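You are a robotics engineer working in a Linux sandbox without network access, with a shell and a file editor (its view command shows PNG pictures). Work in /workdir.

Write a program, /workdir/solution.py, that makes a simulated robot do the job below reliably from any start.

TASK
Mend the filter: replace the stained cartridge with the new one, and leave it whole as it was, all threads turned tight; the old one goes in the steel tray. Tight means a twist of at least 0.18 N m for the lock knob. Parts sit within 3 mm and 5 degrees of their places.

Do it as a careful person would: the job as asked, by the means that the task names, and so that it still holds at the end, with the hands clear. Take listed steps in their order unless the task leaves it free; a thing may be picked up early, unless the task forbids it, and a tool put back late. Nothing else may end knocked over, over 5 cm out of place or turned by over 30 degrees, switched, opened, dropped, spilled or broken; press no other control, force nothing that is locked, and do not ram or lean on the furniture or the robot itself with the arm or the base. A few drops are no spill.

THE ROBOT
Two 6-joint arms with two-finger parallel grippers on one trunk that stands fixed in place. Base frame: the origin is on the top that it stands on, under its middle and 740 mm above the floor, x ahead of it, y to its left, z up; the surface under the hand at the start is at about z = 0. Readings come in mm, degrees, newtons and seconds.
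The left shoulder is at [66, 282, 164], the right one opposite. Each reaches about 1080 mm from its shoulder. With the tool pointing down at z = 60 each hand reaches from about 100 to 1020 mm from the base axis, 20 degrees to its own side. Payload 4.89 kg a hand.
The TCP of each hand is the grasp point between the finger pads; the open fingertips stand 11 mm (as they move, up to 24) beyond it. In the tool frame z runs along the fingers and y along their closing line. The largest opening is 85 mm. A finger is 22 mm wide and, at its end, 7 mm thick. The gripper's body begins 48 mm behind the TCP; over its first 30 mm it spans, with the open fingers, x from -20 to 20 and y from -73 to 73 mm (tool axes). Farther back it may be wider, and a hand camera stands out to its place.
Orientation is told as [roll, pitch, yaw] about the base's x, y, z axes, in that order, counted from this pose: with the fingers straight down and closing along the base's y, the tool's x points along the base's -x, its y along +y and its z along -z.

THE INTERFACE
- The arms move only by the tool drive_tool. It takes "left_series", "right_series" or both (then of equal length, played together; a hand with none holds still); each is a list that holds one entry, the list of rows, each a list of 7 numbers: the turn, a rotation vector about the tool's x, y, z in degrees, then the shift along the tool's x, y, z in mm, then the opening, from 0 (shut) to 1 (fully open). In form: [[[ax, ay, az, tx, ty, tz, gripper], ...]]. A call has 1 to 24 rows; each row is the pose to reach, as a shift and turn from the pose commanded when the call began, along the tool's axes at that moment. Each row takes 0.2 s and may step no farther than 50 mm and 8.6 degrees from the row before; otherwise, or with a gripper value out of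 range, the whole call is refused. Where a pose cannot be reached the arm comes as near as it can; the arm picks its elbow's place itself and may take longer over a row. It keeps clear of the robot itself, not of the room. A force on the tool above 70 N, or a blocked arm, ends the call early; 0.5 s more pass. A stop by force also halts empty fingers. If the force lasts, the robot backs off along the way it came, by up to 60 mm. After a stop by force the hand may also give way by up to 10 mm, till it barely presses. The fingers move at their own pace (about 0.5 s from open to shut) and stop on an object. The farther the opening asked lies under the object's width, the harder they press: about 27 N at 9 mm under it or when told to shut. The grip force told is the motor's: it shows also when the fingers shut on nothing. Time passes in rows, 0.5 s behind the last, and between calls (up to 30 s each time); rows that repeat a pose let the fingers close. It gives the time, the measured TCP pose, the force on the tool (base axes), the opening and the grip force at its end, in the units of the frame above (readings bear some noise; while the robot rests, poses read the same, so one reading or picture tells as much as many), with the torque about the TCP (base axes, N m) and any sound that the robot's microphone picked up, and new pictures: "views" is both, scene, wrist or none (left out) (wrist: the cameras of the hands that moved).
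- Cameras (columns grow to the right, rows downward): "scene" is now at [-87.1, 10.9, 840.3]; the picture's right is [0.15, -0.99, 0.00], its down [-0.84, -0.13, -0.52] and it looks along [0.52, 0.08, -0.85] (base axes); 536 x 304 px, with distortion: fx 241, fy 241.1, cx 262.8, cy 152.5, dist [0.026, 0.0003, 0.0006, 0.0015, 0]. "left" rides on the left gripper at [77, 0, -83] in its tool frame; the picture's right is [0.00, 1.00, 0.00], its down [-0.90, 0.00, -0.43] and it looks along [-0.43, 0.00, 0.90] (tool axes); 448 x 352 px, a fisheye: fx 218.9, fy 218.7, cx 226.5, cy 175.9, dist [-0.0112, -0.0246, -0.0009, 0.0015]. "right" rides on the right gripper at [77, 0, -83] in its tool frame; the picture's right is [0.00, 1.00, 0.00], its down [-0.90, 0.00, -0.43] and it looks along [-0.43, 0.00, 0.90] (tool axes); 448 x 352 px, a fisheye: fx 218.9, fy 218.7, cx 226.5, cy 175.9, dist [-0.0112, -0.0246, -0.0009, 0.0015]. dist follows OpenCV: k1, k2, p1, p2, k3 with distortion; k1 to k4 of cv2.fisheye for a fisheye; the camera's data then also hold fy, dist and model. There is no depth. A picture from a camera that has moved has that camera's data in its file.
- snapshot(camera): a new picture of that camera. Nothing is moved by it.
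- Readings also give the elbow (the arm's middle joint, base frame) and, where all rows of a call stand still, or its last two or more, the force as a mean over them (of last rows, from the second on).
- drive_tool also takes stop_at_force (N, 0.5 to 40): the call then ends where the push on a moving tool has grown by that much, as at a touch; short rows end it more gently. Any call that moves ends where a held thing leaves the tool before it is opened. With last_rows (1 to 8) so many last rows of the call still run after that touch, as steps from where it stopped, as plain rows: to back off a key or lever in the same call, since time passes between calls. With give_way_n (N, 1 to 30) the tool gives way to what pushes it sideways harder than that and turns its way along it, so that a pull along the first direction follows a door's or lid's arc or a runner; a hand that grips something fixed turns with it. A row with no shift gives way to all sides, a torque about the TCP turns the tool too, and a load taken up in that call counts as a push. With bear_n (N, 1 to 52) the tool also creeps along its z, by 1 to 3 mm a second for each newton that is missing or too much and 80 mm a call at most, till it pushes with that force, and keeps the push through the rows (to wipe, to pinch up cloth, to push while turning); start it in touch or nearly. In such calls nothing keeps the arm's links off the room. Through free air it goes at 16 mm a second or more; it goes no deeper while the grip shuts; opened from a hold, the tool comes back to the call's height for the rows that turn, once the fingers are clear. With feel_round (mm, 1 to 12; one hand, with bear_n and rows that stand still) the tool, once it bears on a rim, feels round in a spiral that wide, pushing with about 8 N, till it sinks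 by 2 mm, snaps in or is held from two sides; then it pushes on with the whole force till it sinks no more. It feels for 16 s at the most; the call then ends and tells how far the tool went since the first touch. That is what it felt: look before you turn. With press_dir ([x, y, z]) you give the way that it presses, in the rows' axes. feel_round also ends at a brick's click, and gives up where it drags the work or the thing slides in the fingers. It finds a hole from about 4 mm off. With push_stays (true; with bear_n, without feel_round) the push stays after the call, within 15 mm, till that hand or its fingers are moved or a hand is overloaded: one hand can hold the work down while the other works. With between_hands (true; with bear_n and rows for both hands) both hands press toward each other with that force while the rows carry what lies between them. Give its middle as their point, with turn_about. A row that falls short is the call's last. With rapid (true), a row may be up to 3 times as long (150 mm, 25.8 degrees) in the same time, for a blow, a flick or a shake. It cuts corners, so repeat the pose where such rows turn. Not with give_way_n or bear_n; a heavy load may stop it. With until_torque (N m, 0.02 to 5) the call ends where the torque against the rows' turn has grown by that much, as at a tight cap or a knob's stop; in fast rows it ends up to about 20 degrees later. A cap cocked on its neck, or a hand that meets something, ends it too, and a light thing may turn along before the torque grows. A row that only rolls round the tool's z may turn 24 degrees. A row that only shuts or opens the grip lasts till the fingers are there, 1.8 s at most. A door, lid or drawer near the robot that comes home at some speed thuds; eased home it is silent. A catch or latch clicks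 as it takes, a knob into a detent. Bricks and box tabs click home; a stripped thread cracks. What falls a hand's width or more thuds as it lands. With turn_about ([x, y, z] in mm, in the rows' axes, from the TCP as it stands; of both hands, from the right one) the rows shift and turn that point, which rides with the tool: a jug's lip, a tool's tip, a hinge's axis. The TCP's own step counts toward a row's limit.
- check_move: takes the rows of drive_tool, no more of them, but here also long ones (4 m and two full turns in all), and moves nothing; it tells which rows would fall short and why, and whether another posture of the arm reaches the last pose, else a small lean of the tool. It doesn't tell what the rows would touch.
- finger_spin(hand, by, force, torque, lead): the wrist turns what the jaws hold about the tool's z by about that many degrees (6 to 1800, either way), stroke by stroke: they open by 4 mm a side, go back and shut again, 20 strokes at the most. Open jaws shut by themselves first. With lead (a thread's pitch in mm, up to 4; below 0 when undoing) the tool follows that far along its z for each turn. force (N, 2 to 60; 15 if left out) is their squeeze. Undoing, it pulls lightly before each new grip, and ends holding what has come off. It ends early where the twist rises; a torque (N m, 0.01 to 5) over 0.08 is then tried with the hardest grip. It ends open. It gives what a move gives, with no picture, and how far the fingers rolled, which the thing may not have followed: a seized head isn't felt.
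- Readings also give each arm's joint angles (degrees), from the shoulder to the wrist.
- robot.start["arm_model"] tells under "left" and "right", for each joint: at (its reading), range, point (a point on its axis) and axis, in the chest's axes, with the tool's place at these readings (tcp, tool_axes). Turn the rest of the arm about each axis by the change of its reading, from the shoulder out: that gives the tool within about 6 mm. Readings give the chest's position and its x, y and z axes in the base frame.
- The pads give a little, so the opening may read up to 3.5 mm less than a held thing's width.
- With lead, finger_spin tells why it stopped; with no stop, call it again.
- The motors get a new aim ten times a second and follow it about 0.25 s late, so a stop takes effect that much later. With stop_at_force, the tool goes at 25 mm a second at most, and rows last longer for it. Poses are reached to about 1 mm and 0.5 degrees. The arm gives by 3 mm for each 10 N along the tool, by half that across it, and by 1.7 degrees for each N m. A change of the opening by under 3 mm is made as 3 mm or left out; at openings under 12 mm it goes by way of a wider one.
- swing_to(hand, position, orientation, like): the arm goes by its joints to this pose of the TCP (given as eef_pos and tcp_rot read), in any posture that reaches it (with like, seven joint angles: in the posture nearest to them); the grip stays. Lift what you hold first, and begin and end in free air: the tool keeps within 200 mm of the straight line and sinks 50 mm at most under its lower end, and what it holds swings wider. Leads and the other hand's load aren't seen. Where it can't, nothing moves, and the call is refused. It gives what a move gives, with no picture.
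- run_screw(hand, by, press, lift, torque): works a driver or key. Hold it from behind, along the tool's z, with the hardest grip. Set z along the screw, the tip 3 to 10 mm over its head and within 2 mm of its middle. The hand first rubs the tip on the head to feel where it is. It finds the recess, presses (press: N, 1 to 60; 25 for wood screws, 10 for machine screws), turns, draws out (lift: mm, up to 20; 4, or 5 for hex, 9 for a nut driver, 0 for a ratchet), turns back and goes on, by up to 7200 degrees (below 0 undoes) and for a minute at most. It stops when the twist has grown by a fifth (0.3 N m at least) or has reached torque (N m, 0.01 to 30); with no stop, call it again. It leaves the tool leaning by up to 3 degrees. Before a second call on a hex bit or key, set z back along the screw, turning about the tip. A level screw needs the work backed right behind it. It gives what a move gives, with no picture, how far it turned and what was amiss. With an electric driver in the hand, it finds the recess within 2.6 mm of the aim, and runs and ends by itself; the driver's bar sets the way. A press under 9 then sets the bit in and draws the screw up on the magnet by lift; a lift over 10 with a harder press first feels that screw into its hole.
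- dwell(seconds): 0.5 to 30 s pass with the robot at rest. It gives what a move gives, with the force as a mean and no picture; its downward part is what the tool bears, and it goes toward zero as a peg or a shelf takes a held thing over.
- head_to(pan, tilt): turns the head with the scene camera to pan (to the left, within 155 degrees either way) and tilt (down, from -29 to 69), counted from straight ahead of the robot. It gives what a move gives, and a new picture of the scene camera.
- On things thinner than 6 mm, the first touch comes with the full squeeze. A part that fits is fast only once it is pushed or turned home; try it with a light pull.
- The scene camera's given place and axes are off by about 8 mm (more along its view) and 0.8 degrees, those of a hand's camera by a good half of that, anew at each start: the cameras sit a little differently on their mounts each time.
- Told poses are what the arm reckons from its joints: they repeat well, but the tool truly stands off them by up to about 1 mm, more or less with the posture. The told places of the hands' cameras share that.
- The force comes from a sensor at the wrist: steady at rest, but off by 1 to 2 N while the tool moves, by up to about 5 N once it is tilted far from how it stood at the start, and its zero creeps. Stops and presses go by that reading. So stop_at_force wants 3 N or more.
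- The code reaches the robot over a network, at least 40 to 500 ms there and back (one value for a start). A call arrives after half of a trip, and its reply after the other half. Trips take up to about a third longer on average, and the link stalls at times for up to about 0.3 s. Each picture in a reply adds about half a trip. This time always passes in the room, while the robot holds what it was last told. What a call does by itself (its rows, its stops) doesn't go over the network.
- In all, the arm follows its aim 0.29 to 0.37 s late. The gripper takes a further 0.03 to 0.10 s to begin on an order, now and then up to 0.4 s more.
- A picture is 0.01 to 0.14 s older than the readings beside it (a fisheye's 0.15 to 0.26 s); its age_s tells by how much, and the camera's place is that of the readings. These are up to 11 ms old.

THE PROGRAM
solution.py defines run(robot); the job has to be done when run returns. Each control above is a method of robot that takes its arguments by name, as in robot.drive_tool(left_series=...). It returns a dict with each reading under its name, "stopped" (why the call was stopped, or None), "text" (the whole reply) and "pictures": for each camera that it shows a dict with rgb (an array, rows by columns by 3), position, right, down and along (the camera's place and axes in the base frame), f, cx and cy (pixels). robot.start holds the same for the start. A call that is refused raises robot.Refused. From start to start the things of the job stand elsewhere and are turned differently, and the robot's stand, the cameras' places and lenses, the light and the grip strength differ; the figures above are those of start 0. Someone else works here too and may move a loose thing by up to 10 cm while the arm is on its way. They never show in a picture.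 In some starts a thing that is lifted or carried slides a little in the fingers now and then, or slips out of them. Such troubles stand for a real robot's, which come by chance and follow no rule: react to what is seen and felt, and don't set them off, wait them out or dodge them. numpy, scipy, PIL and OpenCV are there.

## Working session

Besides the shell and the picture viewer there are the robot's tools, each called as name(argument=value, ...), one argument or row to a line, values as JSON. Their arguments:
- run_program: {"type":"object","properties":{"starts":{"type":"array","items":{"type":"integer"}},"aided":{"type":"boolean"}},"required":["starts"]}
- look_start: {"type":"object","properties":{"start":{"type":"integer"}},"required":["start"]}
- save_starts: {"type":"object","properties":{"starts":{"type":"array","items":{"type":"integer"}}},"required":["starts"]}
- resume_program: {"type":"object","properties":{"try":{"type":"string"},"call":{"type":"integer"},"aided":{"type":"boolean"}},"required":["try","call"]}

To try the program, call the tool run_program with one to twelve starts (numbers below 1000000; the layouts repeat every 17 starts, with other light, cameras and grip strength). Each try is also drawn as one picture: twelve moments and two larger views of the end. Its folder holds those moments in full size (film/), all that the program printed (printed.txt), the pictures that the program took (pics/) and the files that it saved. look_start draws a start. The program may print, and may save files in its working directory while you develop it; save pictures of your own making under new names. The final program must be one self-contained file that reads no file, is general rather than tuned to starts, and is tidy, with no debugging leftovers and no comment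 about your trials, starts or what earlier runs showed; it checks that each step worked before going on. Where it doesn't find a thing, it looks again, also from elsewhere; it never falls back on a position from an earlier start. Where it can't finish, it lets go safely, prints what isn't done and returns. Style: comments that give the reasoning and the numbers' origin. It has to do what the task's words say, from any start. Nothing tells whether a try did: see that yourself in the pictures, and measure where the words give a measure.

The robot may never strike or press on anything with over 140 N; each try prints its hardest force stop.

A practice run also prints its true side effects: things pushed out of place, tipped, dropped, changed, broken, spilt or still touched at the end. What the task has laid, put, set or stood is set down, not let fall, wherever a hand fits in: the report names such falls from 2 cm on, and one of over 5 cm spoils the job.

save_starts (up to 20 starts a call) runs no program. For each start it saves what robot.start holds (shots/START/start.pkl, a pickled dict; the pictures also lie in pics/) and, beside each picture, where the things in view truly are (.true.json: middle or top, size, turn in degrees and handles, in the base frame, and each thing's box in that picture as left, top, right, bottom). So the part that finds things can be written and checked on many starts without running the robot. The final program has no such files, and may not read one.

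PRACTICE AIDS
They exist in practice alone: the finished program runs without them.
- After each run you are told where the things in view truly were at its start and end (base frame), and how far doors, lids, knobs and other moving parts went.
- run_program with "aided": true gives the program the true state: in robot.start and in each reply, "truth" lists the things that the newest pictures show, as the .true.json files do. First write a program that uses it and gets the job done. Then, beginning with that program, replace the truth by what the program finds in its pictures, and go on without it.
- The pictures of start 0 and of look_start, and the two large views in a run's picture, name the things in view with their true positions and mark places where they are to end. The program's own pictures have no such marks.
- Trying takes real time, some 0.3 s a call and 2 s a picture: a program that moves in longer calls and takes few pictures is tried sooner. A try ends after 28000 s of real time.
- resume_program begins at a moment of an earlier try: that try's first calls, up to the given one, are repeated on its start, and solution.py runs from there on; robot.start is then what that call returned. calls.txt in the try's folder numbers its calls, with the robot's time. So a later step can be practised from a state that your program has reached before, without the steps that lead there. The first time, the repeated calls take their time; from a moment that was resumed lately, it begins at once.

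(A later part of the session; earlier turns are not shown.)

run_program(
  starts=[97,98,99,100,101,102,103,104,105,106,107,108],
)

```text
start 97: the program ran to its end; ended at 682 s after 337 calls; force stops 0; side effects: none; picture: runs/037_start97/film.png
truly, at the start (base frame, mm): new cartridge middle [279.0, -79.0, 38.0], turned 43.0 degrees; filter housing middle [355.0, 70.0, 87.0], turned -90.0 degrees; lock knob middle [355.0, 70.0, 159.0], turned -90.0 degrees; stained cartridge middle [355.0, 70.0, 70.0], turned -90.0 degrees; filter scrap top [263.0, 280.0, 4.0], turned -75.0 degrees; leaflet middle [572.0, 24.0, 133.0], turned -99.0 degrees; cup peg middle [385.0, 600.0, 48.0], turned 90.0 degrees; cup peg middle [320.0, 600.0, 48.0], turned 90.0 degrees
truly, at the end (base frame, mm): new cartridge middle [355.0, 70.0, 70.0], turned 43.0 degrees; filter housing middle [354.0, 70.0, 87.0], turned -94.0 degrees; lock knob middle [355.0, 70.0, 159.0], turned -129.0 degrees; stained cartridge middle [261.0, 280.0, 42.0], turned -90.0 degrees; filter scrap top [263.0, 280.0, 4.0], turned -75.0 degrees; leaflet middle [572.0, 24.0, 133.0], turned -99.0 degrees; steel tray middle [263.0, 280.0, 14.0], turned -75.0 degrees; leaflet middle [614.0, -520.0, 133.0], turned -90.0 degrees; enamel dish middle [415.0, -305.0, 25.0], turned -90.0 degrees; press frame middle [395.0, -520.0, 62.0], turned -90.0 degrees; cucumber piece middle [306.0, -305.0, 21.0], turned -90.0 degrees; cucumber piece middle [244.0, -305.0, 21.0], turned -90.0 degrees
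Trying again: the housing slid in the fingers.
Done: the filter is whole and tight, with the new cartridge in it and the old one in the tray.

start 98: the program ran to its end; ended at 695 s after 369 calls; force stops 0; side effects: none; picture: runs/037_start98/film.png
truly, at the start (base frame, mm): new cartridge middle [220.0, 316.0, 38.0], turned 166.0 degrees; filter housing middle [305.0, 470.0, 87.0], turned -90.0 degrees; sealing collar middle [305.0, 470.0, 116.0], turned -90.0 degrees; lock knob middle [305.0, 470.0, 159.0], turned -90.0 degrees; stained cartridge middle [305.0, 470.0, 70.0], turned -90.0 degrees; filter scrap top [263.0, 671.0, 4.0], turned -55.0 degrees; chopstick cup middle [180.0, 1070.0, 40.0], turned -90.0 degrees; cup peg middle [270.0, 1075.0, 48.0], turned 90.0 degrees; enamel dish middle [365.0, 95.0, 25.0], turned -90.0 degrees; cup peg middle [335.0, 1075.0, 48.0], turned 90.0 degrees; cup peg middle [270.0, 1000.0, 48.0], turned 90.0 degrees; cucumber piece middle [256.0, 95.0, 21.0], turned -90.0 degrees; cup divider middle [150.0, 985.0, 47.0], turned -90.0 degrees; scourer dish middle [80.0, 1075.0, 14.0], turned 90.0 degrees; cup peg middle [335.0, 1000.0, 48.0], turned 90.0 degrees; leaflet middle [564.0, -120.0, 133.0], turned -90.0 degrees
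truly, at the end (base frame, mm): new cartridge middle [306.0, 470.0, 70.0], turned 14.0 degrees; filter housing middle [306.0, 470.0, 87.0], turned -90.0 degrees; lock knob middle [305.0, 470.0, 159.0], turned 168.0 degrees; stained cartridge middle [265.0, 671.0, 42.0], turned -90.0 degrees; filter scrap top [263.0, 671.0, 4.0], turned -55.0 degrees; leaflet middle [528.0, 611.0, 133.0], turned -82.0 degrees; steel tray middle [263.0, 671.0, 14.0], turned -55.0 degrees; leaflet middle [564.0, -120.0, 133.0], turned -90.0 degrees; press frame middle [345.0, -120.0, 62.0], turned -90.0 degrees; enamel dish middle [365.0, 95.0, 25.0], turned -90.0 degrees; cucumber piece middle [256.0, 95.0, 21.0], turned -90.0 degrees; cucumber piece middle [194.0, 95.0, 21.0], turned -90.0 degrees; yoke bar middle [210.0, -120.0, 8.0], turned -90.0 degrees; bamboo board middle [225.0, 95.0, 5.0], turned -90.0 degrees
Done: the filter is whole and tight, with the new cartridge in it and the old one in the tray.

start 99: the program ran to its end; ended at 650 s after 303 calls; force stops 0; side effects: none; picture: runs/037_start99/film.png
truly, at the start (base frame, mm): new cartridge middle [325.0, -196.0, 38.0], turned -90.0 degrees; filter housing middle [355.0, 70.0, 87.0], turned -90.0 degrees; lock knob middle [355.0, 70.0, 159.0], turned -90.0 degrees; stained cartridge middle [355.0, 70.0, 70.0], turned -90.0 degrees; filter scrap top [217.0, 167.0, 4.0], turned -94.0 degrees; leaflet middle [571.0, 19.0, 133.0], turned -91.0 degrees
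truly, at the end (base frame, mm): new cartridge middle [356.0, 70.0, 70.0], turned 0.0 degrees; filter housing middle [355.0, 70.0, 87.0], turned -90.0 degrees; lock knob middle [355.0, 70.0, 159.0], turned -132.0 degrees; stained cartridge middle [214.0, 166.0, 42.0], turned -90.0 degrees; filter scrap top [217.0, 167.0, 4.0], turned -94.0 degrees; leaflet middle [571.0, 19.0, 133.0], turned -91.0 degrees; steel tray middle [217.0, 167.0, 14.0], turned -94.0 degrees; cucumber piece middle [306.0, -305.0, 21.0], turned -90.0 degrees; enamel dish middle [415.0, -305.0, 25.0], turned -90.0 degrees; leaflet middle [614.0, -520.0, 133.0], turned -90.0 degrees; cucumber piece middle [244.0, -305.0, 21.0], turned -90.0 degrees
Done: the filter is whole and tight, with the new cartridge in it and the old one in the tray.

start 100: the program ran to its end; ended at 722 s after 356 calls; force stops 0; side effects: none; picture: runs/037_start100/film.png
truly, at the start (base frame, mm): new cartridge middle [351.0, -66.0, 38.0], turned -72.0 degrees; filter housing middle [355.0, 70.0, 87.0], turned -90.0 degrees; lock knob middle [355.0, 70.0, 159.0], turned -90.0 degrees; stained cartridge middle [355.0, 70.0, 70.0], turned -90.0 degrees; filter scrap top [318.0, 220.0, 4.0], turned -80.0 degrees; leaflet middle [566.0, 171.0, 133.0], turned -88.0 degrees; enamel dish middle [415.0, -305.0, 25.0], turned -90.0 degrees
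truly, at the end (base frame, mm): new cartridge middle [355.0, 70.0, 70.0], turned -76.0 degrees; filter housing middle [355.0, 70.0, 87.0], turned -90.0 degrees; lock knob middle [355.0, 70.0, 159.0], turned -136.0 degrees; stained cartridge middle [312.0, 218.0, 42.0], turned -90.0 degrees; filter scrap top [318.0, 220.0, 4.0], turned -80.0 degrees; leaflet middle [566.0, 171.0, 133.0], turned -88.0 degrees; steel tray middle [318.0, 220.0, 14.0], turned -80.0 degrees; leaflet middle [614.0, -520.0, 133.0], turned -90.0 degrees; enamel dish middle [415.0, -305.0, 25.0], turned -90.0 degrees; press frame middle [395.0, -520.0, 62.0], turned -90.0 degrees; cucumber piece middle [306.0, -305.0, 21.0], turned -90.0 degrees; cucumber piece middle [244.0, -305.0, 21.0], turned -90.0 degrees
Trying again: the sealing collar slipped out of the fingers.
Trying again: the sealing collar slid in the fingers.
Done: the filter is whole and tight, with the new cartridge in it and the old one in the tray.

start 101: the program ran to its end; ended at 692 s after 304 calls; force stops 0; side effects: none; picture: runs/037_start101/film.png
truly, at the start (base frame, mm): new cartridge middle [363.0, -61.0, 38.0], turned -48.0 degrees; filter housing middle [355.0, 70.0, 87.0], turned -90.0 degrees; lock knob middle [355.0, 70.0, 159.0], turned -90.0 degrees; stained cartridge middle [355.0, 70.0, 70.0], turned -90.0 degrees; filter scrap top [223.0, 186.0, 4.0], turned -87.0 degrees; leaflet middle [598.0, 94.0, 133.0], turned -87.0 degrees
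truly, at the end (base frame, mm): new cartridge middle [355.0, 69.0, 70.0], turned -47.0 degrees; filter housing middle [355.0, 70.0, 87.0], turned -90.0 degrees; lock knob middle [355.0, 70.0, 159.0], turned -136.0 degrees; stained cartridge middle [223.0, 187.0, 42.0], turned -90.0 degrees; filter scrap top [223.0, 186.0, 4.0], turned -87.0 degrees; leaflet middle [598.0, 94.0, 133.0], turned -87.0 degrees; steel tray middle [223.0, 186.0, 14.0], turned -87.0 degrees; press frame middle [395.0, -520.0, 62.0], turned -90.0 degrees; leaflet middle [614.0, -520.0, 133.0], turned -90.0 degrees; enamel dish middle [415.0, -305.0, 25.0], turned -90.0 degrees; cucumber piece middle [306.0, -305.0, 21.0], turned -90.0 degrees; cucumber piece middle [244.0, -305.0, 21.0], turned -90.0 degrees; yoke bar middle [260.0, -520.0, 8.0], turned -90.0 degrees; bamboo board middle [275.0, -305.0, 5.0], turned -90.0 degrees
Done: the filter is whole and tight, with the new cartridge in it and the old one in the tray.

start 102: the program ran to its end; ended at 705 s after 304 calls; force stops 0; side effects: none; picture: runs/037_start102/film.png
truly, at the start (base frame, mm): new cartridge middle [388.0, -69.0, 38.0], turned 160.0 degrees; filter housing middle [355.0, 70.0, 87.0], turned -90.0 degrees; lock knob middle [355.0, 70.0, 159.0], turned -90.0 degrees; stained cartridge middle [355.0, 70.0, 70.0], turned -90.0 degrees; filter scrap top [415.0, 242.0, 4.0], turned -86.0 degrees; leaflet middle [600.0, 51.0, 133.0], turned -89.0 degrees; enamel dish middle [415.0, -305.0, 25.0], turned -90.0 degrees; cucumber piece middle [306.0, -305.0, 21.0], turned -90.0 degrees; steel tray middle [415.0, 242.0, 14.0], turned -86.0 degrees
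truly, at the end (base frame, mm): new cartridge middle [355.0, 70.0, 70.0], turned 144.0 degrees; filter housing middle [355.0, 70.0, 87.0], turned -90.0 degrees; lock knob middle [355.0, 70.0, 159.0], turned -133.0 degrees; stained cartridge middle [418.0, 242.0, 42.0], turned -90.0 degrees; filter scrap top [415.0, 242.0, 4.0], turned -86.0 degrees; leaflet middle [600.0, 51.0, 133.0], turned -89.0 degrees; steel tray middle [415.0, 242.0, 14.0], turned -86.0 degrees; leaflet middle [614.0, -520.0, 133.0], turned -90.0 degrees; press frame middle [395.0, -520.0, 62.0], turned -90.0 degrees; enamel dish middle [415.0, -305.0, 25.0], turned -90.0 degrees; cucumber piece middle [306.0, -305.0, 21.0], turned -90.0 degrees; yoke bar middle [260.0, -520.0, 8.0], turned -90.0 degrees; cucumber piece middle [244.0, -305.0, 21.0], turned -90.0 degrees; bamboo board middle [275.0, -305.0, 5.0], turned -90.0 degrees
Done: the filter is whole and tight, with the new cartridge in it and the old one in the tray.

start 103: the program ran to its end; ended at 1351 s after 627 calls; force stops 0; side effects: none; picture: runs/037_start103/film.png
truly, at the start (base frame, mm): new cartridge middle [207.0, 19.0, 38.0], turned 9.0 degrees; filter housing middle [355.0, 70.0, 87.0], turned -90.0 degrees; lock knob middle [355.0, 70.0, 159.0], turned -90.0 degrees; stained cartridge middle [355.0, 70.0, 70.0], turned -90.0 degrees; filter scrap top [339.0, 294.0, 4.0], turned -83.0 degrees; leaflet middle [569.0, 208.0, 133.0], turned -93.0 degrees; cup peg middle [385.0, 600.0, 48.0], turned 90.0 degrees; steel tray middle [339.0, 294.0, 14.0], turned -83.0 degrees; cup peg middle [320.0, 600.0, 48.0], turned 90.0 degrees
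truly, at the end (base frame, mm): new cartridge middle [355.0, 70.0, 70.0], turned 9.0 degrees; filter housing middle [355.0, 70.0, 87.0], turned -94.0 degrees; lock knob middle [355.0, 70.0, 159.0], turned -121.0 degrees; stained cartridge middle [334.0, 297.0, 42.0], turned -93.0 degrees; filter scrap top [339.0, 294.0, 4.0], turned -83.0 degrees; leaflet middle [569.0, 208.0, 133.0], turned -93.0 degrees; steel tray middle [339.0, 294.0, 14.0], turned -83.0 degrees; leaflet middle [614.0, -520.0, 133.0], turned -90.0 degrees; enamel dish middle [415.0, -305.0, 25.0], turned -90.0 degrees; press frame middle [395.0, -520.0, 62.0], turned -90.0 degrees; cucumber piece middle [306.0, -305.0, 21.0], turned -90.0 degrees; cucumber piece middle [244.0, -305.0, 21.0], turned -90.0 degrees
Trying again: the lock knob slipped out of the fingers.
Done: the filter is whole and tight, with the new cartridge in it and the old one in the tray.

start 104: the program ran to its end; ended at 640 s after 317 calls; force stops 0; side effects: none; picture: runs/037_start104/film.png
truly, at the start (base frame, mm): new cartridge middle [379.0, -68.0, 38.0], turned -26.0 degrees; filter housing middle [355.0, 70.0, 87.0], turned -90.0 degrees; lock knob middle [355.0, 70.0, 159.0], turned -90.0 degrees; stained cartridge middle [355.0, 70.0, 70.0], turned -90.0 degrees; filter scrap top [409.0, 236.0, 4.0], turned -94.0 degrees; leaflet middle [596.0, 151.0, 133.0], turned -89.0 degrees
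truly, at the end (base frame, mm): new cartridge middle [355.0, 70.0, 70.0], turned -41.0 degrees; filter housing middle [355.0, 69.0, 87.0], turned -90.0 degrees; lock knob middle [355.0, 70.0, 159.0], turned -137.0 degrees; stained cartridge middle [415.0, 232.0, 42.0], turned -90.0 degrees; filter scrap top [409.0, 236.0, 4.0], turned -94.0 degrees; steel tray middle [409.0, 236.0, 14.0], turned -94.0 degrees; leaflet middle [596.0, 151.0, 133.0], turned -89.0 degrees; leaflet middle [614.0, -520.0, 133.0], turned -90.0 degrees; enamel dish middle [415.0, -305.0, 25.0], turned -90.0 degrees; press frame middle [395.0, -520.0, 62.0], turned -90.0 degrees; cucumber piece middle [306.0, -305.0, 21.0], turned -90.0 degrees; cucumber piece middle [244.0, -305.0, 21.0], turned -90.0 degrees
Trying again: the housing slipped out of the fingers.
Done: the filter is whole and tight, with the new cartridge in it and the old one in the tray.

start 105: the program ran to its end; ended at 627 s after 303 calls; force stops 0; side effects: none; picture: runs/037_start105/film.png
truly, at the start (base frame, mm): new cartridge middle [309.0, 360.0, 38.0], turned 13.0 degrees; filter housing middle [355.0, 570.0, 87.0], turned -90.0 degrees; lock knob middle [355.0, 570.0, 159.0], turned -90.0 degrees; stained cartridge middle [355.0, 570.0, 70.0], turned -90.0 degrees; filter scrap top [227.0, 651.0, 4.0], turned -94.0 degrees; leaflet middle [614.0, -20.0, 133.0], turned -90.0 degrees; press frame middle [395.0, -20.0, 62.0], turned -90.0 degrees; cup divider middle [200.0, 1085.0, 47.0], turned -90.0 degrees; enamel dish middle [415.0, 195.0, 25.0], turned -90.0 degrees; cup peg middle [320.0, 1100.0, 48.0], turned 90.0 degrees; cucumber piece middle [306.0, 195.0, 21.0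], turned -90.0 degrees
truly, at the end (base frame, mm): new cartridge middle [355.0, 570.0, 70.0], turned 14.0 degrees; filter housing middle [355.0, 570.0, 87.0], turned -90.0 degrees; lock knob middle [355.0, 570.0, 159.0], turned -172.0 degrees; stained cartridge middle [219.0, 654.0, 42.0], turned -90.0 degrees; filter scrap top [227.0, 651.0, 4.0], turned -94.0 degrees; steel tray middle [227.0, 651.0, 14.0], turned -94.0 degrees; leaflet middle [606.0, 493.0, 133.0], turned -91.0 degrees; leaflet middle [614.0, -20.0, 133.0], turned -90.0 degrees; press frame middle [395.0, -20.0, 62.0], turned -90.0 degrees; enamel dish middle [415.0, 195.0, 25.0], turned -90.0 degrees; cucumber piece middle [306.0, 195.0, 21.0], turned -90.0 degrees; cucumber piece middle [244.0, 195.0, 21.0], turned -90.0 degrees
Done: the filter is whole and tight, with the new cartridge in it and the old one in the tray.

start 106: the program ran to its end; ended at 664 s after 308 calls; force stops 0; side effects: none; picture: runs/037_start106/film.png
truly, at the start (base frame, mm): new cartridge middle [383.0, -87.0, 38.0], turned 68.0 degrees; filter housing middle [355.0, 70.0, 87.0], turned -90.0 degrees; lock knob middle [355.0, 70.0, 159.0], turned -90.0 degrees; stained cartridge middle [355.0, 70.0, 70.0], turned -90.0 degrees; filter scrap top [283.0, 219.0, 4.0], turned -94.0 degrees; leaflet middle [606.0, 92.0, 133.0], turned -88.0 degrees; enamel dish middle [415.0, -305.0, 25.0], turned -90.0 degrees; cucumber piece middle [306.0, -305.0, 21.0], turned -90.0 degrees
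truly, at the end (base frame, mm): new cartridge middle [355.0, 70.0, 70.0], turned 53.0 degrees; filter housing middle [354.0, 70.0, 87.0], turned -90.0 degrees; lock knob middle [355.0, 70.0, 159.0], turned -148.0 degrees; stained cartridge middle [283.0, 222.0, 42.0], turned -90.0 degrees; filter scrap top [283.0, 219.0, 4.0], turned -94.0 degrees; steel tray middle [283.0, 219.0, 14.0], turned -94.0 degrees; leaflet middle [606.0, 92.0, 133.0], turned -88.0 degrees; leaflet middle [614.0, -520.0, 133.0], turned -90.0 degrees; enamel dish middle [415.0, -305.0, 25.0], turned -90.0 degrees; press frame middle [395.0, -520.0, 62.0], turned -90.0 degrees; cucumber piece middle [306.0, -305.0, 21.0], turned -90.0 degrees; cucumber piece middle [244.0, -305.0, 21.0], turned -90.0 degrees
Done: the filter is whole and tight, with the new cartridge in it and the old one in the tray.

start 107: the program ran to its end; ended at 658 s after 374 calls; force stops 0; side effects: none; picture: runs/037_start107/film.png
truly, at the start (base frame, mm): new cartridge middle [218.0, 384.0, 38.0], turned -166.0 degrees; filter housing middle [305.0, 520.0, 87.0], turned -90.0 degrees; lock knob middle [305.0, 520.0, 159.0], turned -90.0 degrees; stained cartridge middle [305.0, 520.0, 70.0], turned -90.0 degrees; filter scrap top [227.0, 688.0, 4.0], turned -106.0 degrees; leaflet middle [528.0, 583.0, 133.0], turned -81.0 degrees; leaflet middle [564.0, -70.0, 133.0], turned -90.0 degrees; press frame middle [345.0, -70.0, 62.0], turned -90.0 degrees; enamel dish middle [365.0, 145.0, 25.0], turned -90.0 degrees
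truly, at the end (base frame, mm): new cartridge middle [305.0, 520.0, 70.0], turned 179.0 degrees; filter housing middle [305.0, 520.0, 87.0], turned -90.0 degrees; lock knob middle [305.0, 520.0, 159.0], turned -178.0 degrees; stained cartridge middle [227.0, 688.0, 42.0], turned -90.0 degrees; filter scrap top [227.0, 688.0, 4.0], turned -106.0 degrees; leaflet middle [528.0, 583.0, 133.0], turned -81.0 degrees; steel tray middle [227.0, 688.0, 14.0], turned -106.0 degrees; leaflet middle [564.0, -70.0, 133.0], turned -90.0 degrees; press frame middle [345.0, -70.0, 62.0], turned -90.0 degrees; cucumber piece middle [256.0, 145.0, 21.0], turned -90.0 degrees; enamel dish middle [365.0, 145.0, 25.0], turned -90.0 degrees; cucumber piece middle [194.0, 145.0, 21.0], turned -90.0 degrees
Done: the filter is whole and tight, with the new cartridge in it and the old one in the tray.

start 108: the program ran to its end; ended at 907 s after 402 calls; force stops 0; side effects: none; picture: runs/037_start108/film.png
truly, at the start (base frame, mm): new cartridge middle [427.0, -35.0, 38.0], turned 107.0 degrees; filter housing middle [355.0, 70.0, 87.0], turned -90.0 degrees; lock knob middle [355.0, 70.0, 159.0], turned -90.0 degrees; stained cartridge middle [355.0, 70.0, 70.0], turned -90.0 degrees; filter scrap top [278.0, 292.0, 4.0], turned -83.0 degrees; leaflet middle [603.0, 120.0, 133.0], turned -89.0 degrees; steel tray middle [278.0, 292.0, 14.0], turned -83.0 degrees; cup peg middle [385.0, 600.0, 48.0], turned 90.0 degrees
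truly, at the end (base frame, mm): new cartridge middle [355.0, 70.0, 70.0], turned -148.0 degrees; filter housing middle [354.0, 70.0, 87.0], turned -98.0 degrees; lock knob middle [355.0, 70.0, 159.0], turned -137.0 degrees; stained cartridge middle [272.0, 293.0, 42.0], turned -90.0 degrees; filter scrap top [278.0, 292.0, 4.0], turned -83.0 degrees; leaflet middle [603.0, 120.0, 133.0], turned -89.0 degrees; steel tray middle [278.0, 292.0, 14.0], turned -83.0 degrees; leaflet middle [614.0, -520.0, 133.0], turned -90.0 degrees; cucumber piece middle [306.0, -305.0, 21.0], turned -90.0 degrees; enamel dish middle [415.0, -305.0, 25.0], turned -90.0 degrees; cucumber piece middle [244.0, -305.0, 21.0], turned -90.0 degrees
Trying again: the sealing collar slipped out of the fingers.
Trying again: the housing slid in the fingers.
Done: the filter is whole and tight, with the new cartridge in it and the old one in the tray.
```

```bash
cd /workdir && cat src/c_bench.py src/d_hand.py
```

```text
# ----------------------------------------------------------------------------------- room

def fingertip(width):
    """How far the fingertips stand beyond the TCP: the linkage swings them out as it shuts."""
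    return np.interp(width, [0, 16, 33, 54, 70, 85], [24, 24, 23, 20.6, 17, 11])


def box(x, y, z, spacing=12):
    sides = [np.linspace(a, b, int(abs(b - a) / spacing) + 2) for a, b in (x, y, z)]
    return np.stack(np.meshgrid(*sides), -1).reshape(-1, 3)


def hand_points(width):
    """Points that fill the hand at this opening, in its own axes."""
    half, tip = width / 2, fingertip(width)
    finger = np.vstack([box((-11, 11), (half, half + 8), (tip, tip - 15)),
                        box((-12, 12), (half, half + 14), (tip - 15, tip - 37)),
                        box((-19, 19), (half, half + 28), (tip - 45, -48))])
    body = box((-40, 40), (-40, 40), (-78, -280), 20)
    return np.vstack([finger, finger * [1, -1, 1], body[np.hypot(body[:, 0], body[:, 1]) < 46],
                      box((-20, 20), (-half - 30, half + 30), (-48, -78), 15),  # palm and knuckles
                      box((40, 97), (-20, 20), (-68, -110), 15)])               # camera


class Bench:
    """What stands where. Known things are sets of upright cylinders (x, y, radius, foot, top);
    everything else is the ground on which no picture showed bare bench."""

    def __init__(self, axis, spout):
        self.grid = Grid(axis - [330, 520], axis + [250, 520], 5)
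        self.rest = None
        # Toward the spout's foot and to the left of that: the base with its lugs, the stack,
        # the spout's block, inlet and riser, its arch and its outlet.
        shape = [(0, 0, 63, 0, 24), (0, 72, 13, 0, 12), (0, -72, 13, 0, 12), (0, 0, 39, 0, 168),
                 (76, 0, 24, 0, 32), (76, 28, 12, 0, 24), (76, 0, 9, 0, 140), (76, -90, 10, 102, 140)]
        shape += [(76, side, 10, 125, 142) for side in range(-10, -90, -10)]
        self.things = {"filter": self.turned(shape, axis, spout)}

    @staticmethod
    def turned(shape, place, turn):
        shape = np.array(shape, float)
        shape[:, :2] = place + shape[:, :1] * heading(turn) + shape[:, 1:2] * heading(turn + 90)
        return shape

    def set_part(self, part, place):
        self.things[part] = self.turned([(0, 0, part.widest, 0, part.height)], place, 0)

    def set_tray(self, place, turn):
        wall = [(TRAY_HALF, along, 5, 0, TRAY_RIM) for along in np.linspace(-60, 60, 11)]
        self.things["tray"] = np.vstack([self.turned(wall, place, turn + side) for side in range(0, 360, 90)])
        self.tray_floor = self.turned([(0, 0, TRAY_HALF, 0, TRAY_FLOOR)], place, 0)

    def cylinders(self, without=None):
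        return np.vstack([shape for thing, shape in self.things.items() if thing is not without])

    def map_rest(self, views):
        """Ground is free where any view shows bare bench or one of the low known things on it;
        a tall one hides ground that other views must tell. rest is the distance from all other ground."""
        known = np.vstack([self.cylinders(), self.tray_floor])
        low = known[(known[:, 3] == 0) & (known[:, 4] < 40)]
        free = np.zeros(self.grid.xy.shape[:2], bool)
        for view in views:
            explained = view.bare | view.silhouette(low, 20)  # 20: the shadow
            free |= view.sample(explained & view.lit, at(self.grid.xy, 0)) > 0.5
        for x, y, radius, foot, _ in self.cylinders():
            free |= (apart(self.grid.xy, (x, y)) < radius + 22) & (foot == 0)
        free = ndimage.binary_closing(free, np.ones((5, 5)))  # what is under 25 wide is a shadow's edge
        cells = ndimage.distance_transform_edt(free) - ndimage.distance_transform_edt(~free)
        self.rest = cells * self.grid.cell

    def is_ground(self, place):
        return self.rest is None or self.from_rest(place) > -30

    def from_rest(self, points):
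        cells = np.moveaxis((points[..., None, :2] - self.grid.xy[0, 0]) / self.grid.cell, -1, 0)
        return ndimage.map_coordinates(self.rest, cells, order=1, mode="nearest")[..., 0]

    def from_things(self, points, without=None):
        room = np.inf
        for x, y, radius, foot, top in self.cylinders(without):
            beside = np.maximum(apart(points, (x, y)) - radius, 0)
            over = np.maximum(np.maximum(points[..., 2] - top, foot - points[..., 2]), 0)
            room = np.minimum(room, np.hypot(beside, over))
        return room

    def clearance(self, points, without=None):
        """Each point's distance from everything but one part. The things of the other kits
        are up to 50 high and the leaflets lean back, so the rest is taken to narrow upward."""
        room = self.from_rest(points) + 0.35 * np.maximum(points[..., 2] - 50, 0)
        room = np.maximum(room, 12 + 0.2 * room)  # shadows widen things by 20: there it may go by feel
        window = self.grid.xy[-1, 0, 0] + 100     # it isn't far behind the map
        return np.minimum(np.minimum(room, window - points[..., 0]), self.from_things(points, without))


# --------------------------------------------------------------------------------- moving

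def tool_axes(yaw, lean=0.0, roll=0.0):
    """A lean tips the wrist toward the bearing yaw, which brings the camera over the fingers."""
    return Rotation.from_euler("xyz", [roll, lean, yaw], degrees=True).as_matrix() @ np.diag([-1.0, 1.0, -1.0])


Pose = namedtuple("Pose", "place yaw lean opening")


class Hand:
    """One arm. Rows count from the commanded pose, which the robot doesn't tell, so that is
    kept here as aim. Its yaw isn't wrapped: the wrist has under a full turn of travel."""

    ROLL = 162  # of the wrist's 175 degrees to either side

    def __init__(self, robot, side):
        self.robot, self.side, self.sign = robot, side, 1 if side == "left" else -1
        first_joint = robot.start["arm_model"][side]["point"][0]
        self.base = (robot.start["chest position"] + first_joint @ np.array(robot.start["chest axes"]))[:2]
        self.holds, self.heard = None, ""
        self.read(robot.start)
        self.aim = Pose(self.place, 0.0, 0.0, 85.0)
        self.resync()

    def read(self, reply):
        def reading(name):
            return np.array(reply[f"{self.side}_{name}"], float)

        self.place, self.force, self.width = reading("eef_pos"), reading("contact_force"), reading("grip_width")
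        self.twist, self.pictures = reading("moment")[2], reply.get("pictures")
        self.heard += "".join(line for line in reply["text"].splitlines() if line.startswith("heard"))
        roll, lean, yaw = reading("tcp_rot")
        joints = reading("joint angles")
        rough = self.sign * (joints[-1] - joints[0])
        self.axes, self.yaw, self.lean = tool_axes(yaw, lean, roll), rough + wrap(yaw - rough), lean

    def resync(self, turn=True):
        """Take the commanded pose from the readings; the arm gives by 0.3 mm a newton along
        the tool and by half that across it."""
        give = self.axes @ ([0.15, 0.15, 0.3] * (self.force @ self.axes))
        self.aim = self.aim._replace(place=self.place - give)
        if turn:
            lean = self.lean if abs(self.lean - self.aim.lean) > 4 else self.aim.lean
            self.aim, self.aim_axes = self.aim._replace(yaw=self.yaw, lean=lean), self.axes

    def middle_yaw(self, place):
        """The yaw at which the wrist is in the middle of its travel, with the tool over place.
        The wrist stands 133 mm beside the plane of the arm."""
        x, y = place[:2] - self.base
        return np.degrees(np.arctan2(y, x) + self.sign * np.arcsin(min(1, 133.3 / np.hypot(x, y))))

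    def wrist_points(self, pose):
        """Points under the wrist's links, which come low when the hand leans. By the arm's model
        they run from 242 behind the TCP for 100 mm in the arm's plane, then 127 square to that."""
        along = tool_axes(pose.yaw, pose.lean)[:, 2]
        last = pose.place - 242 * along
        square = at(heading(self.middle_yaw(last) + 90), 0)
        link = np.cross(square, along)
        middle = last + 100 * link / np.linalg.norm(link)
        first = middle + 127 * self.sign * square
        line = np.vstack([np.linspace(last, middle, 3), np.linspace(middle, first, 4)])
        return (line[:, None] + box((-50, 50), (-50, 50), (-65, 0), 50)).reshape(-1, 3)

    def reachable_yaw(self, yaw, place, most=ROLL):
        middle = self.middle_yaw(place)
        return middle + np.clip(wrap(yaw - middle), -most, most)

    def outside(self, places, radius=270):
        """Places moved out from the arm's base to where the upright tool reaches them."""
        places = np.array(places, float)
        stretch = np.maximum(1, radius / apart(places, self.base))[..., None]
        places[..., :2] = self.base + (places[..., :2] - self.base) * stretch
        return places

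    def line(self, start, end, step):
        """Poses from start to end, within a row's limits and not cutting close by the arm's base."""
        turn = np.hypot(end.yaw - start.yaw, end.lean - start.lean)
        count = int(max(1, np.ceil(np.linalg.norm(end.place - start.place) / step), np.ceil(turn / 8)))
        radius = min(270, apart(start.place, self.base), apart(end.place, self.base))
        while True:
            places = self.outside(np.linspace(start.place, end.place, count + 1), radius)
            if np.linalg.norm(np.diff(places, axis=0), axis=1).max() < 48:
                break
            count += 1
        yaws, leans = np.linspace(start.yaw, end.yaw, count + 1), np.linspace(start.lean, end.lean, count + 1)
        return [Pose(*pose, end.opening) for pose in zip(places, yaws, leans)][1:]

    def series(self, rows):
        return {f"{self.side}_series": [[[float(value) for value in row] for row in rows]]}

    def rows(self, poses):
        turns = Rotation.from_matrix([self.aim_axes.T @ tool_axes(pose.yaw, pose.lean) for pose in poses])
        return [[*turn, *(pose.place - self.aim.place) @ self.aim_axes, min(1, pose.opening / 85)]
                for turn, pose in zip(turns.as_rotvec(degrees=True), poses)]

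    def can_reach(self, *ends):
        poses = [self.aim]
        for end in ends:
            poses += self.line(poses[-1], end, 45)
        poses = poses[::-1][::len(poses) // 24 + 1][::-1]
        return "fall short" not in self.robot.check_move(**self.series(self.rows(poses)))["text"]

    def drive(self, rows, end, **options):
        """One call, which should bring the hand to end. False if something stopped it on the way."""
        reply = self.robot.drive_tool(**self.series(rows), **options)
        self.read(reply)
        shifted = np.any(end.place != self.aim.place)
        self.aim, self.aim_axes = end, tool_axes(end.yaw, end.lean)
        stopped = reply["stopped"]
        turned_off = np.degrees(Rotation.from_matrix(self.axes.T @ self.aim_axes).magnitude())
        short = "bear_n" not in options and (np.linalg.norm(self.place - end.place) > 10 or turned_off > 4)
        sprung = turned_off > 1.5 and not self.holds  # a wrist that was wound up turns back as it lets go
        if stopped or short or sprung or "bear_n" in options:
            self.resync(turn=turned_off > 0.5)
        elif shifted and np.linalg.norm(self.force) < 3:  # keeps aim from drifting off the true command
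            self.aim = end._replace(place=end.place + 0.35 * (self.place - end.place))
        if self.holds and self.width < 2 * self.holds.radius - 6:  # the pads give by 3.5 at most
            part, self.holds = self.holds, None
            raise Amiss(f"the {part.name} slipped out of the fingers")
        if stopped and not options:
            raise Trouble(f"the {self.side} arm was stopped ({stopped})")
        if short and not stopped:
            raise Amiss(f"the {self.side} arm fell short of its aim")
        return not stopped

    def move(self, place=None, step=45, rest=0, stop_at_force=None, **changes):
        """Go straight to a pose; what isn't named stays. False if it touched something first."""
        end = self.aim._replace(place=self.aim.place if place is None else np.array(place, float), **changes)
        poses = self.line(self.aim, end, step) + [end] * rest
        options = {"stop_at_force": stop_at_force} if stop_at_force else {}
        return all(self.drive(self.rows(batch), batch[-1], **options)
                   for batch in (poses[i:i + 24] for i in range(0, len(poses), 24)))

    def to_height(self, z, **how):
        return self.move(at(self.aim.place, z), **how)

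    def lower(self, z, step=10):
        """Go down by feel; False if it touched. 4.5 N is clear of the sensor's 2 N in motion."""
        return z > self.aim.place[2] or self.to_height(z, stop_at_force=4.5, step=step)

    def touch(self, due, beyond):
        """Go down till it touches, in slow short rows near the height due. False if it doesn't."""
        return not (self.lower(due + 4) and self.lower(due - beyond, step=1.5))

    def settle(self, place):
        """In free air, nudge the hand till it is within its joints' half millimetre of play."""
        for _ in range(3):
            self.move(place)
            if apart(self.place, place) < 0.55:
                return

    def roll(self, by, pitch=0.0, step=23, **options):
        """Turn the upright tool counterclockwise, rising as a thread of that pitch would."""
        turns = np.linspace(0, by, int(np.ceil(abs(by) / step)) + 1)[1:]
        rows = [[0, 0, -turn, 0, 0, -pitch * turn / 360, min(1, self.aim.opening / 85)] for turn in turns]
        end = self.aim._replace(place=self.aim.place + [0, 0, pitch * by / 360], yaw=self.aim.yaw + by)
        return not rows or self.drive(rows, end, **options)

    def bear(self, force, **options):
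        """Push along the fingers with this force, for some 3 s."""
        self.drive(self.rows([self.aim] * 14), self.aim, bear_n=force, **options)

    def open(self, opening):
        self.holds = None
        self.move(opening=min(opening, 85))

    def grip(self, part, widest=None):
        """Shut the fingers and tell whether they stopped on something of the part's width."""
        self.move(opening=0, rest=1)
        self.holds = part if 2 * part.radius - 4 < self.width < 2 * (widest or part.radius) + 4 else None
        return self.holds is part

    def pull(self):
        """Tell whether the held thing is fast: if it is, 3 mm of pull take about 8 N."""
        place, force = self.aim.place, self.force[2]
        self.move(place + [0, 0, 3])
        fast = self.force[2] < force - 3
        self.move(place)
        return fast

    def picture(self):
        """A still row comes first, as the arm lags and a picture is older than its readings."""
        self.drive(self.rows([self.aim]), self.aim, views="wrist")
        return self.pictures[self.side]
```

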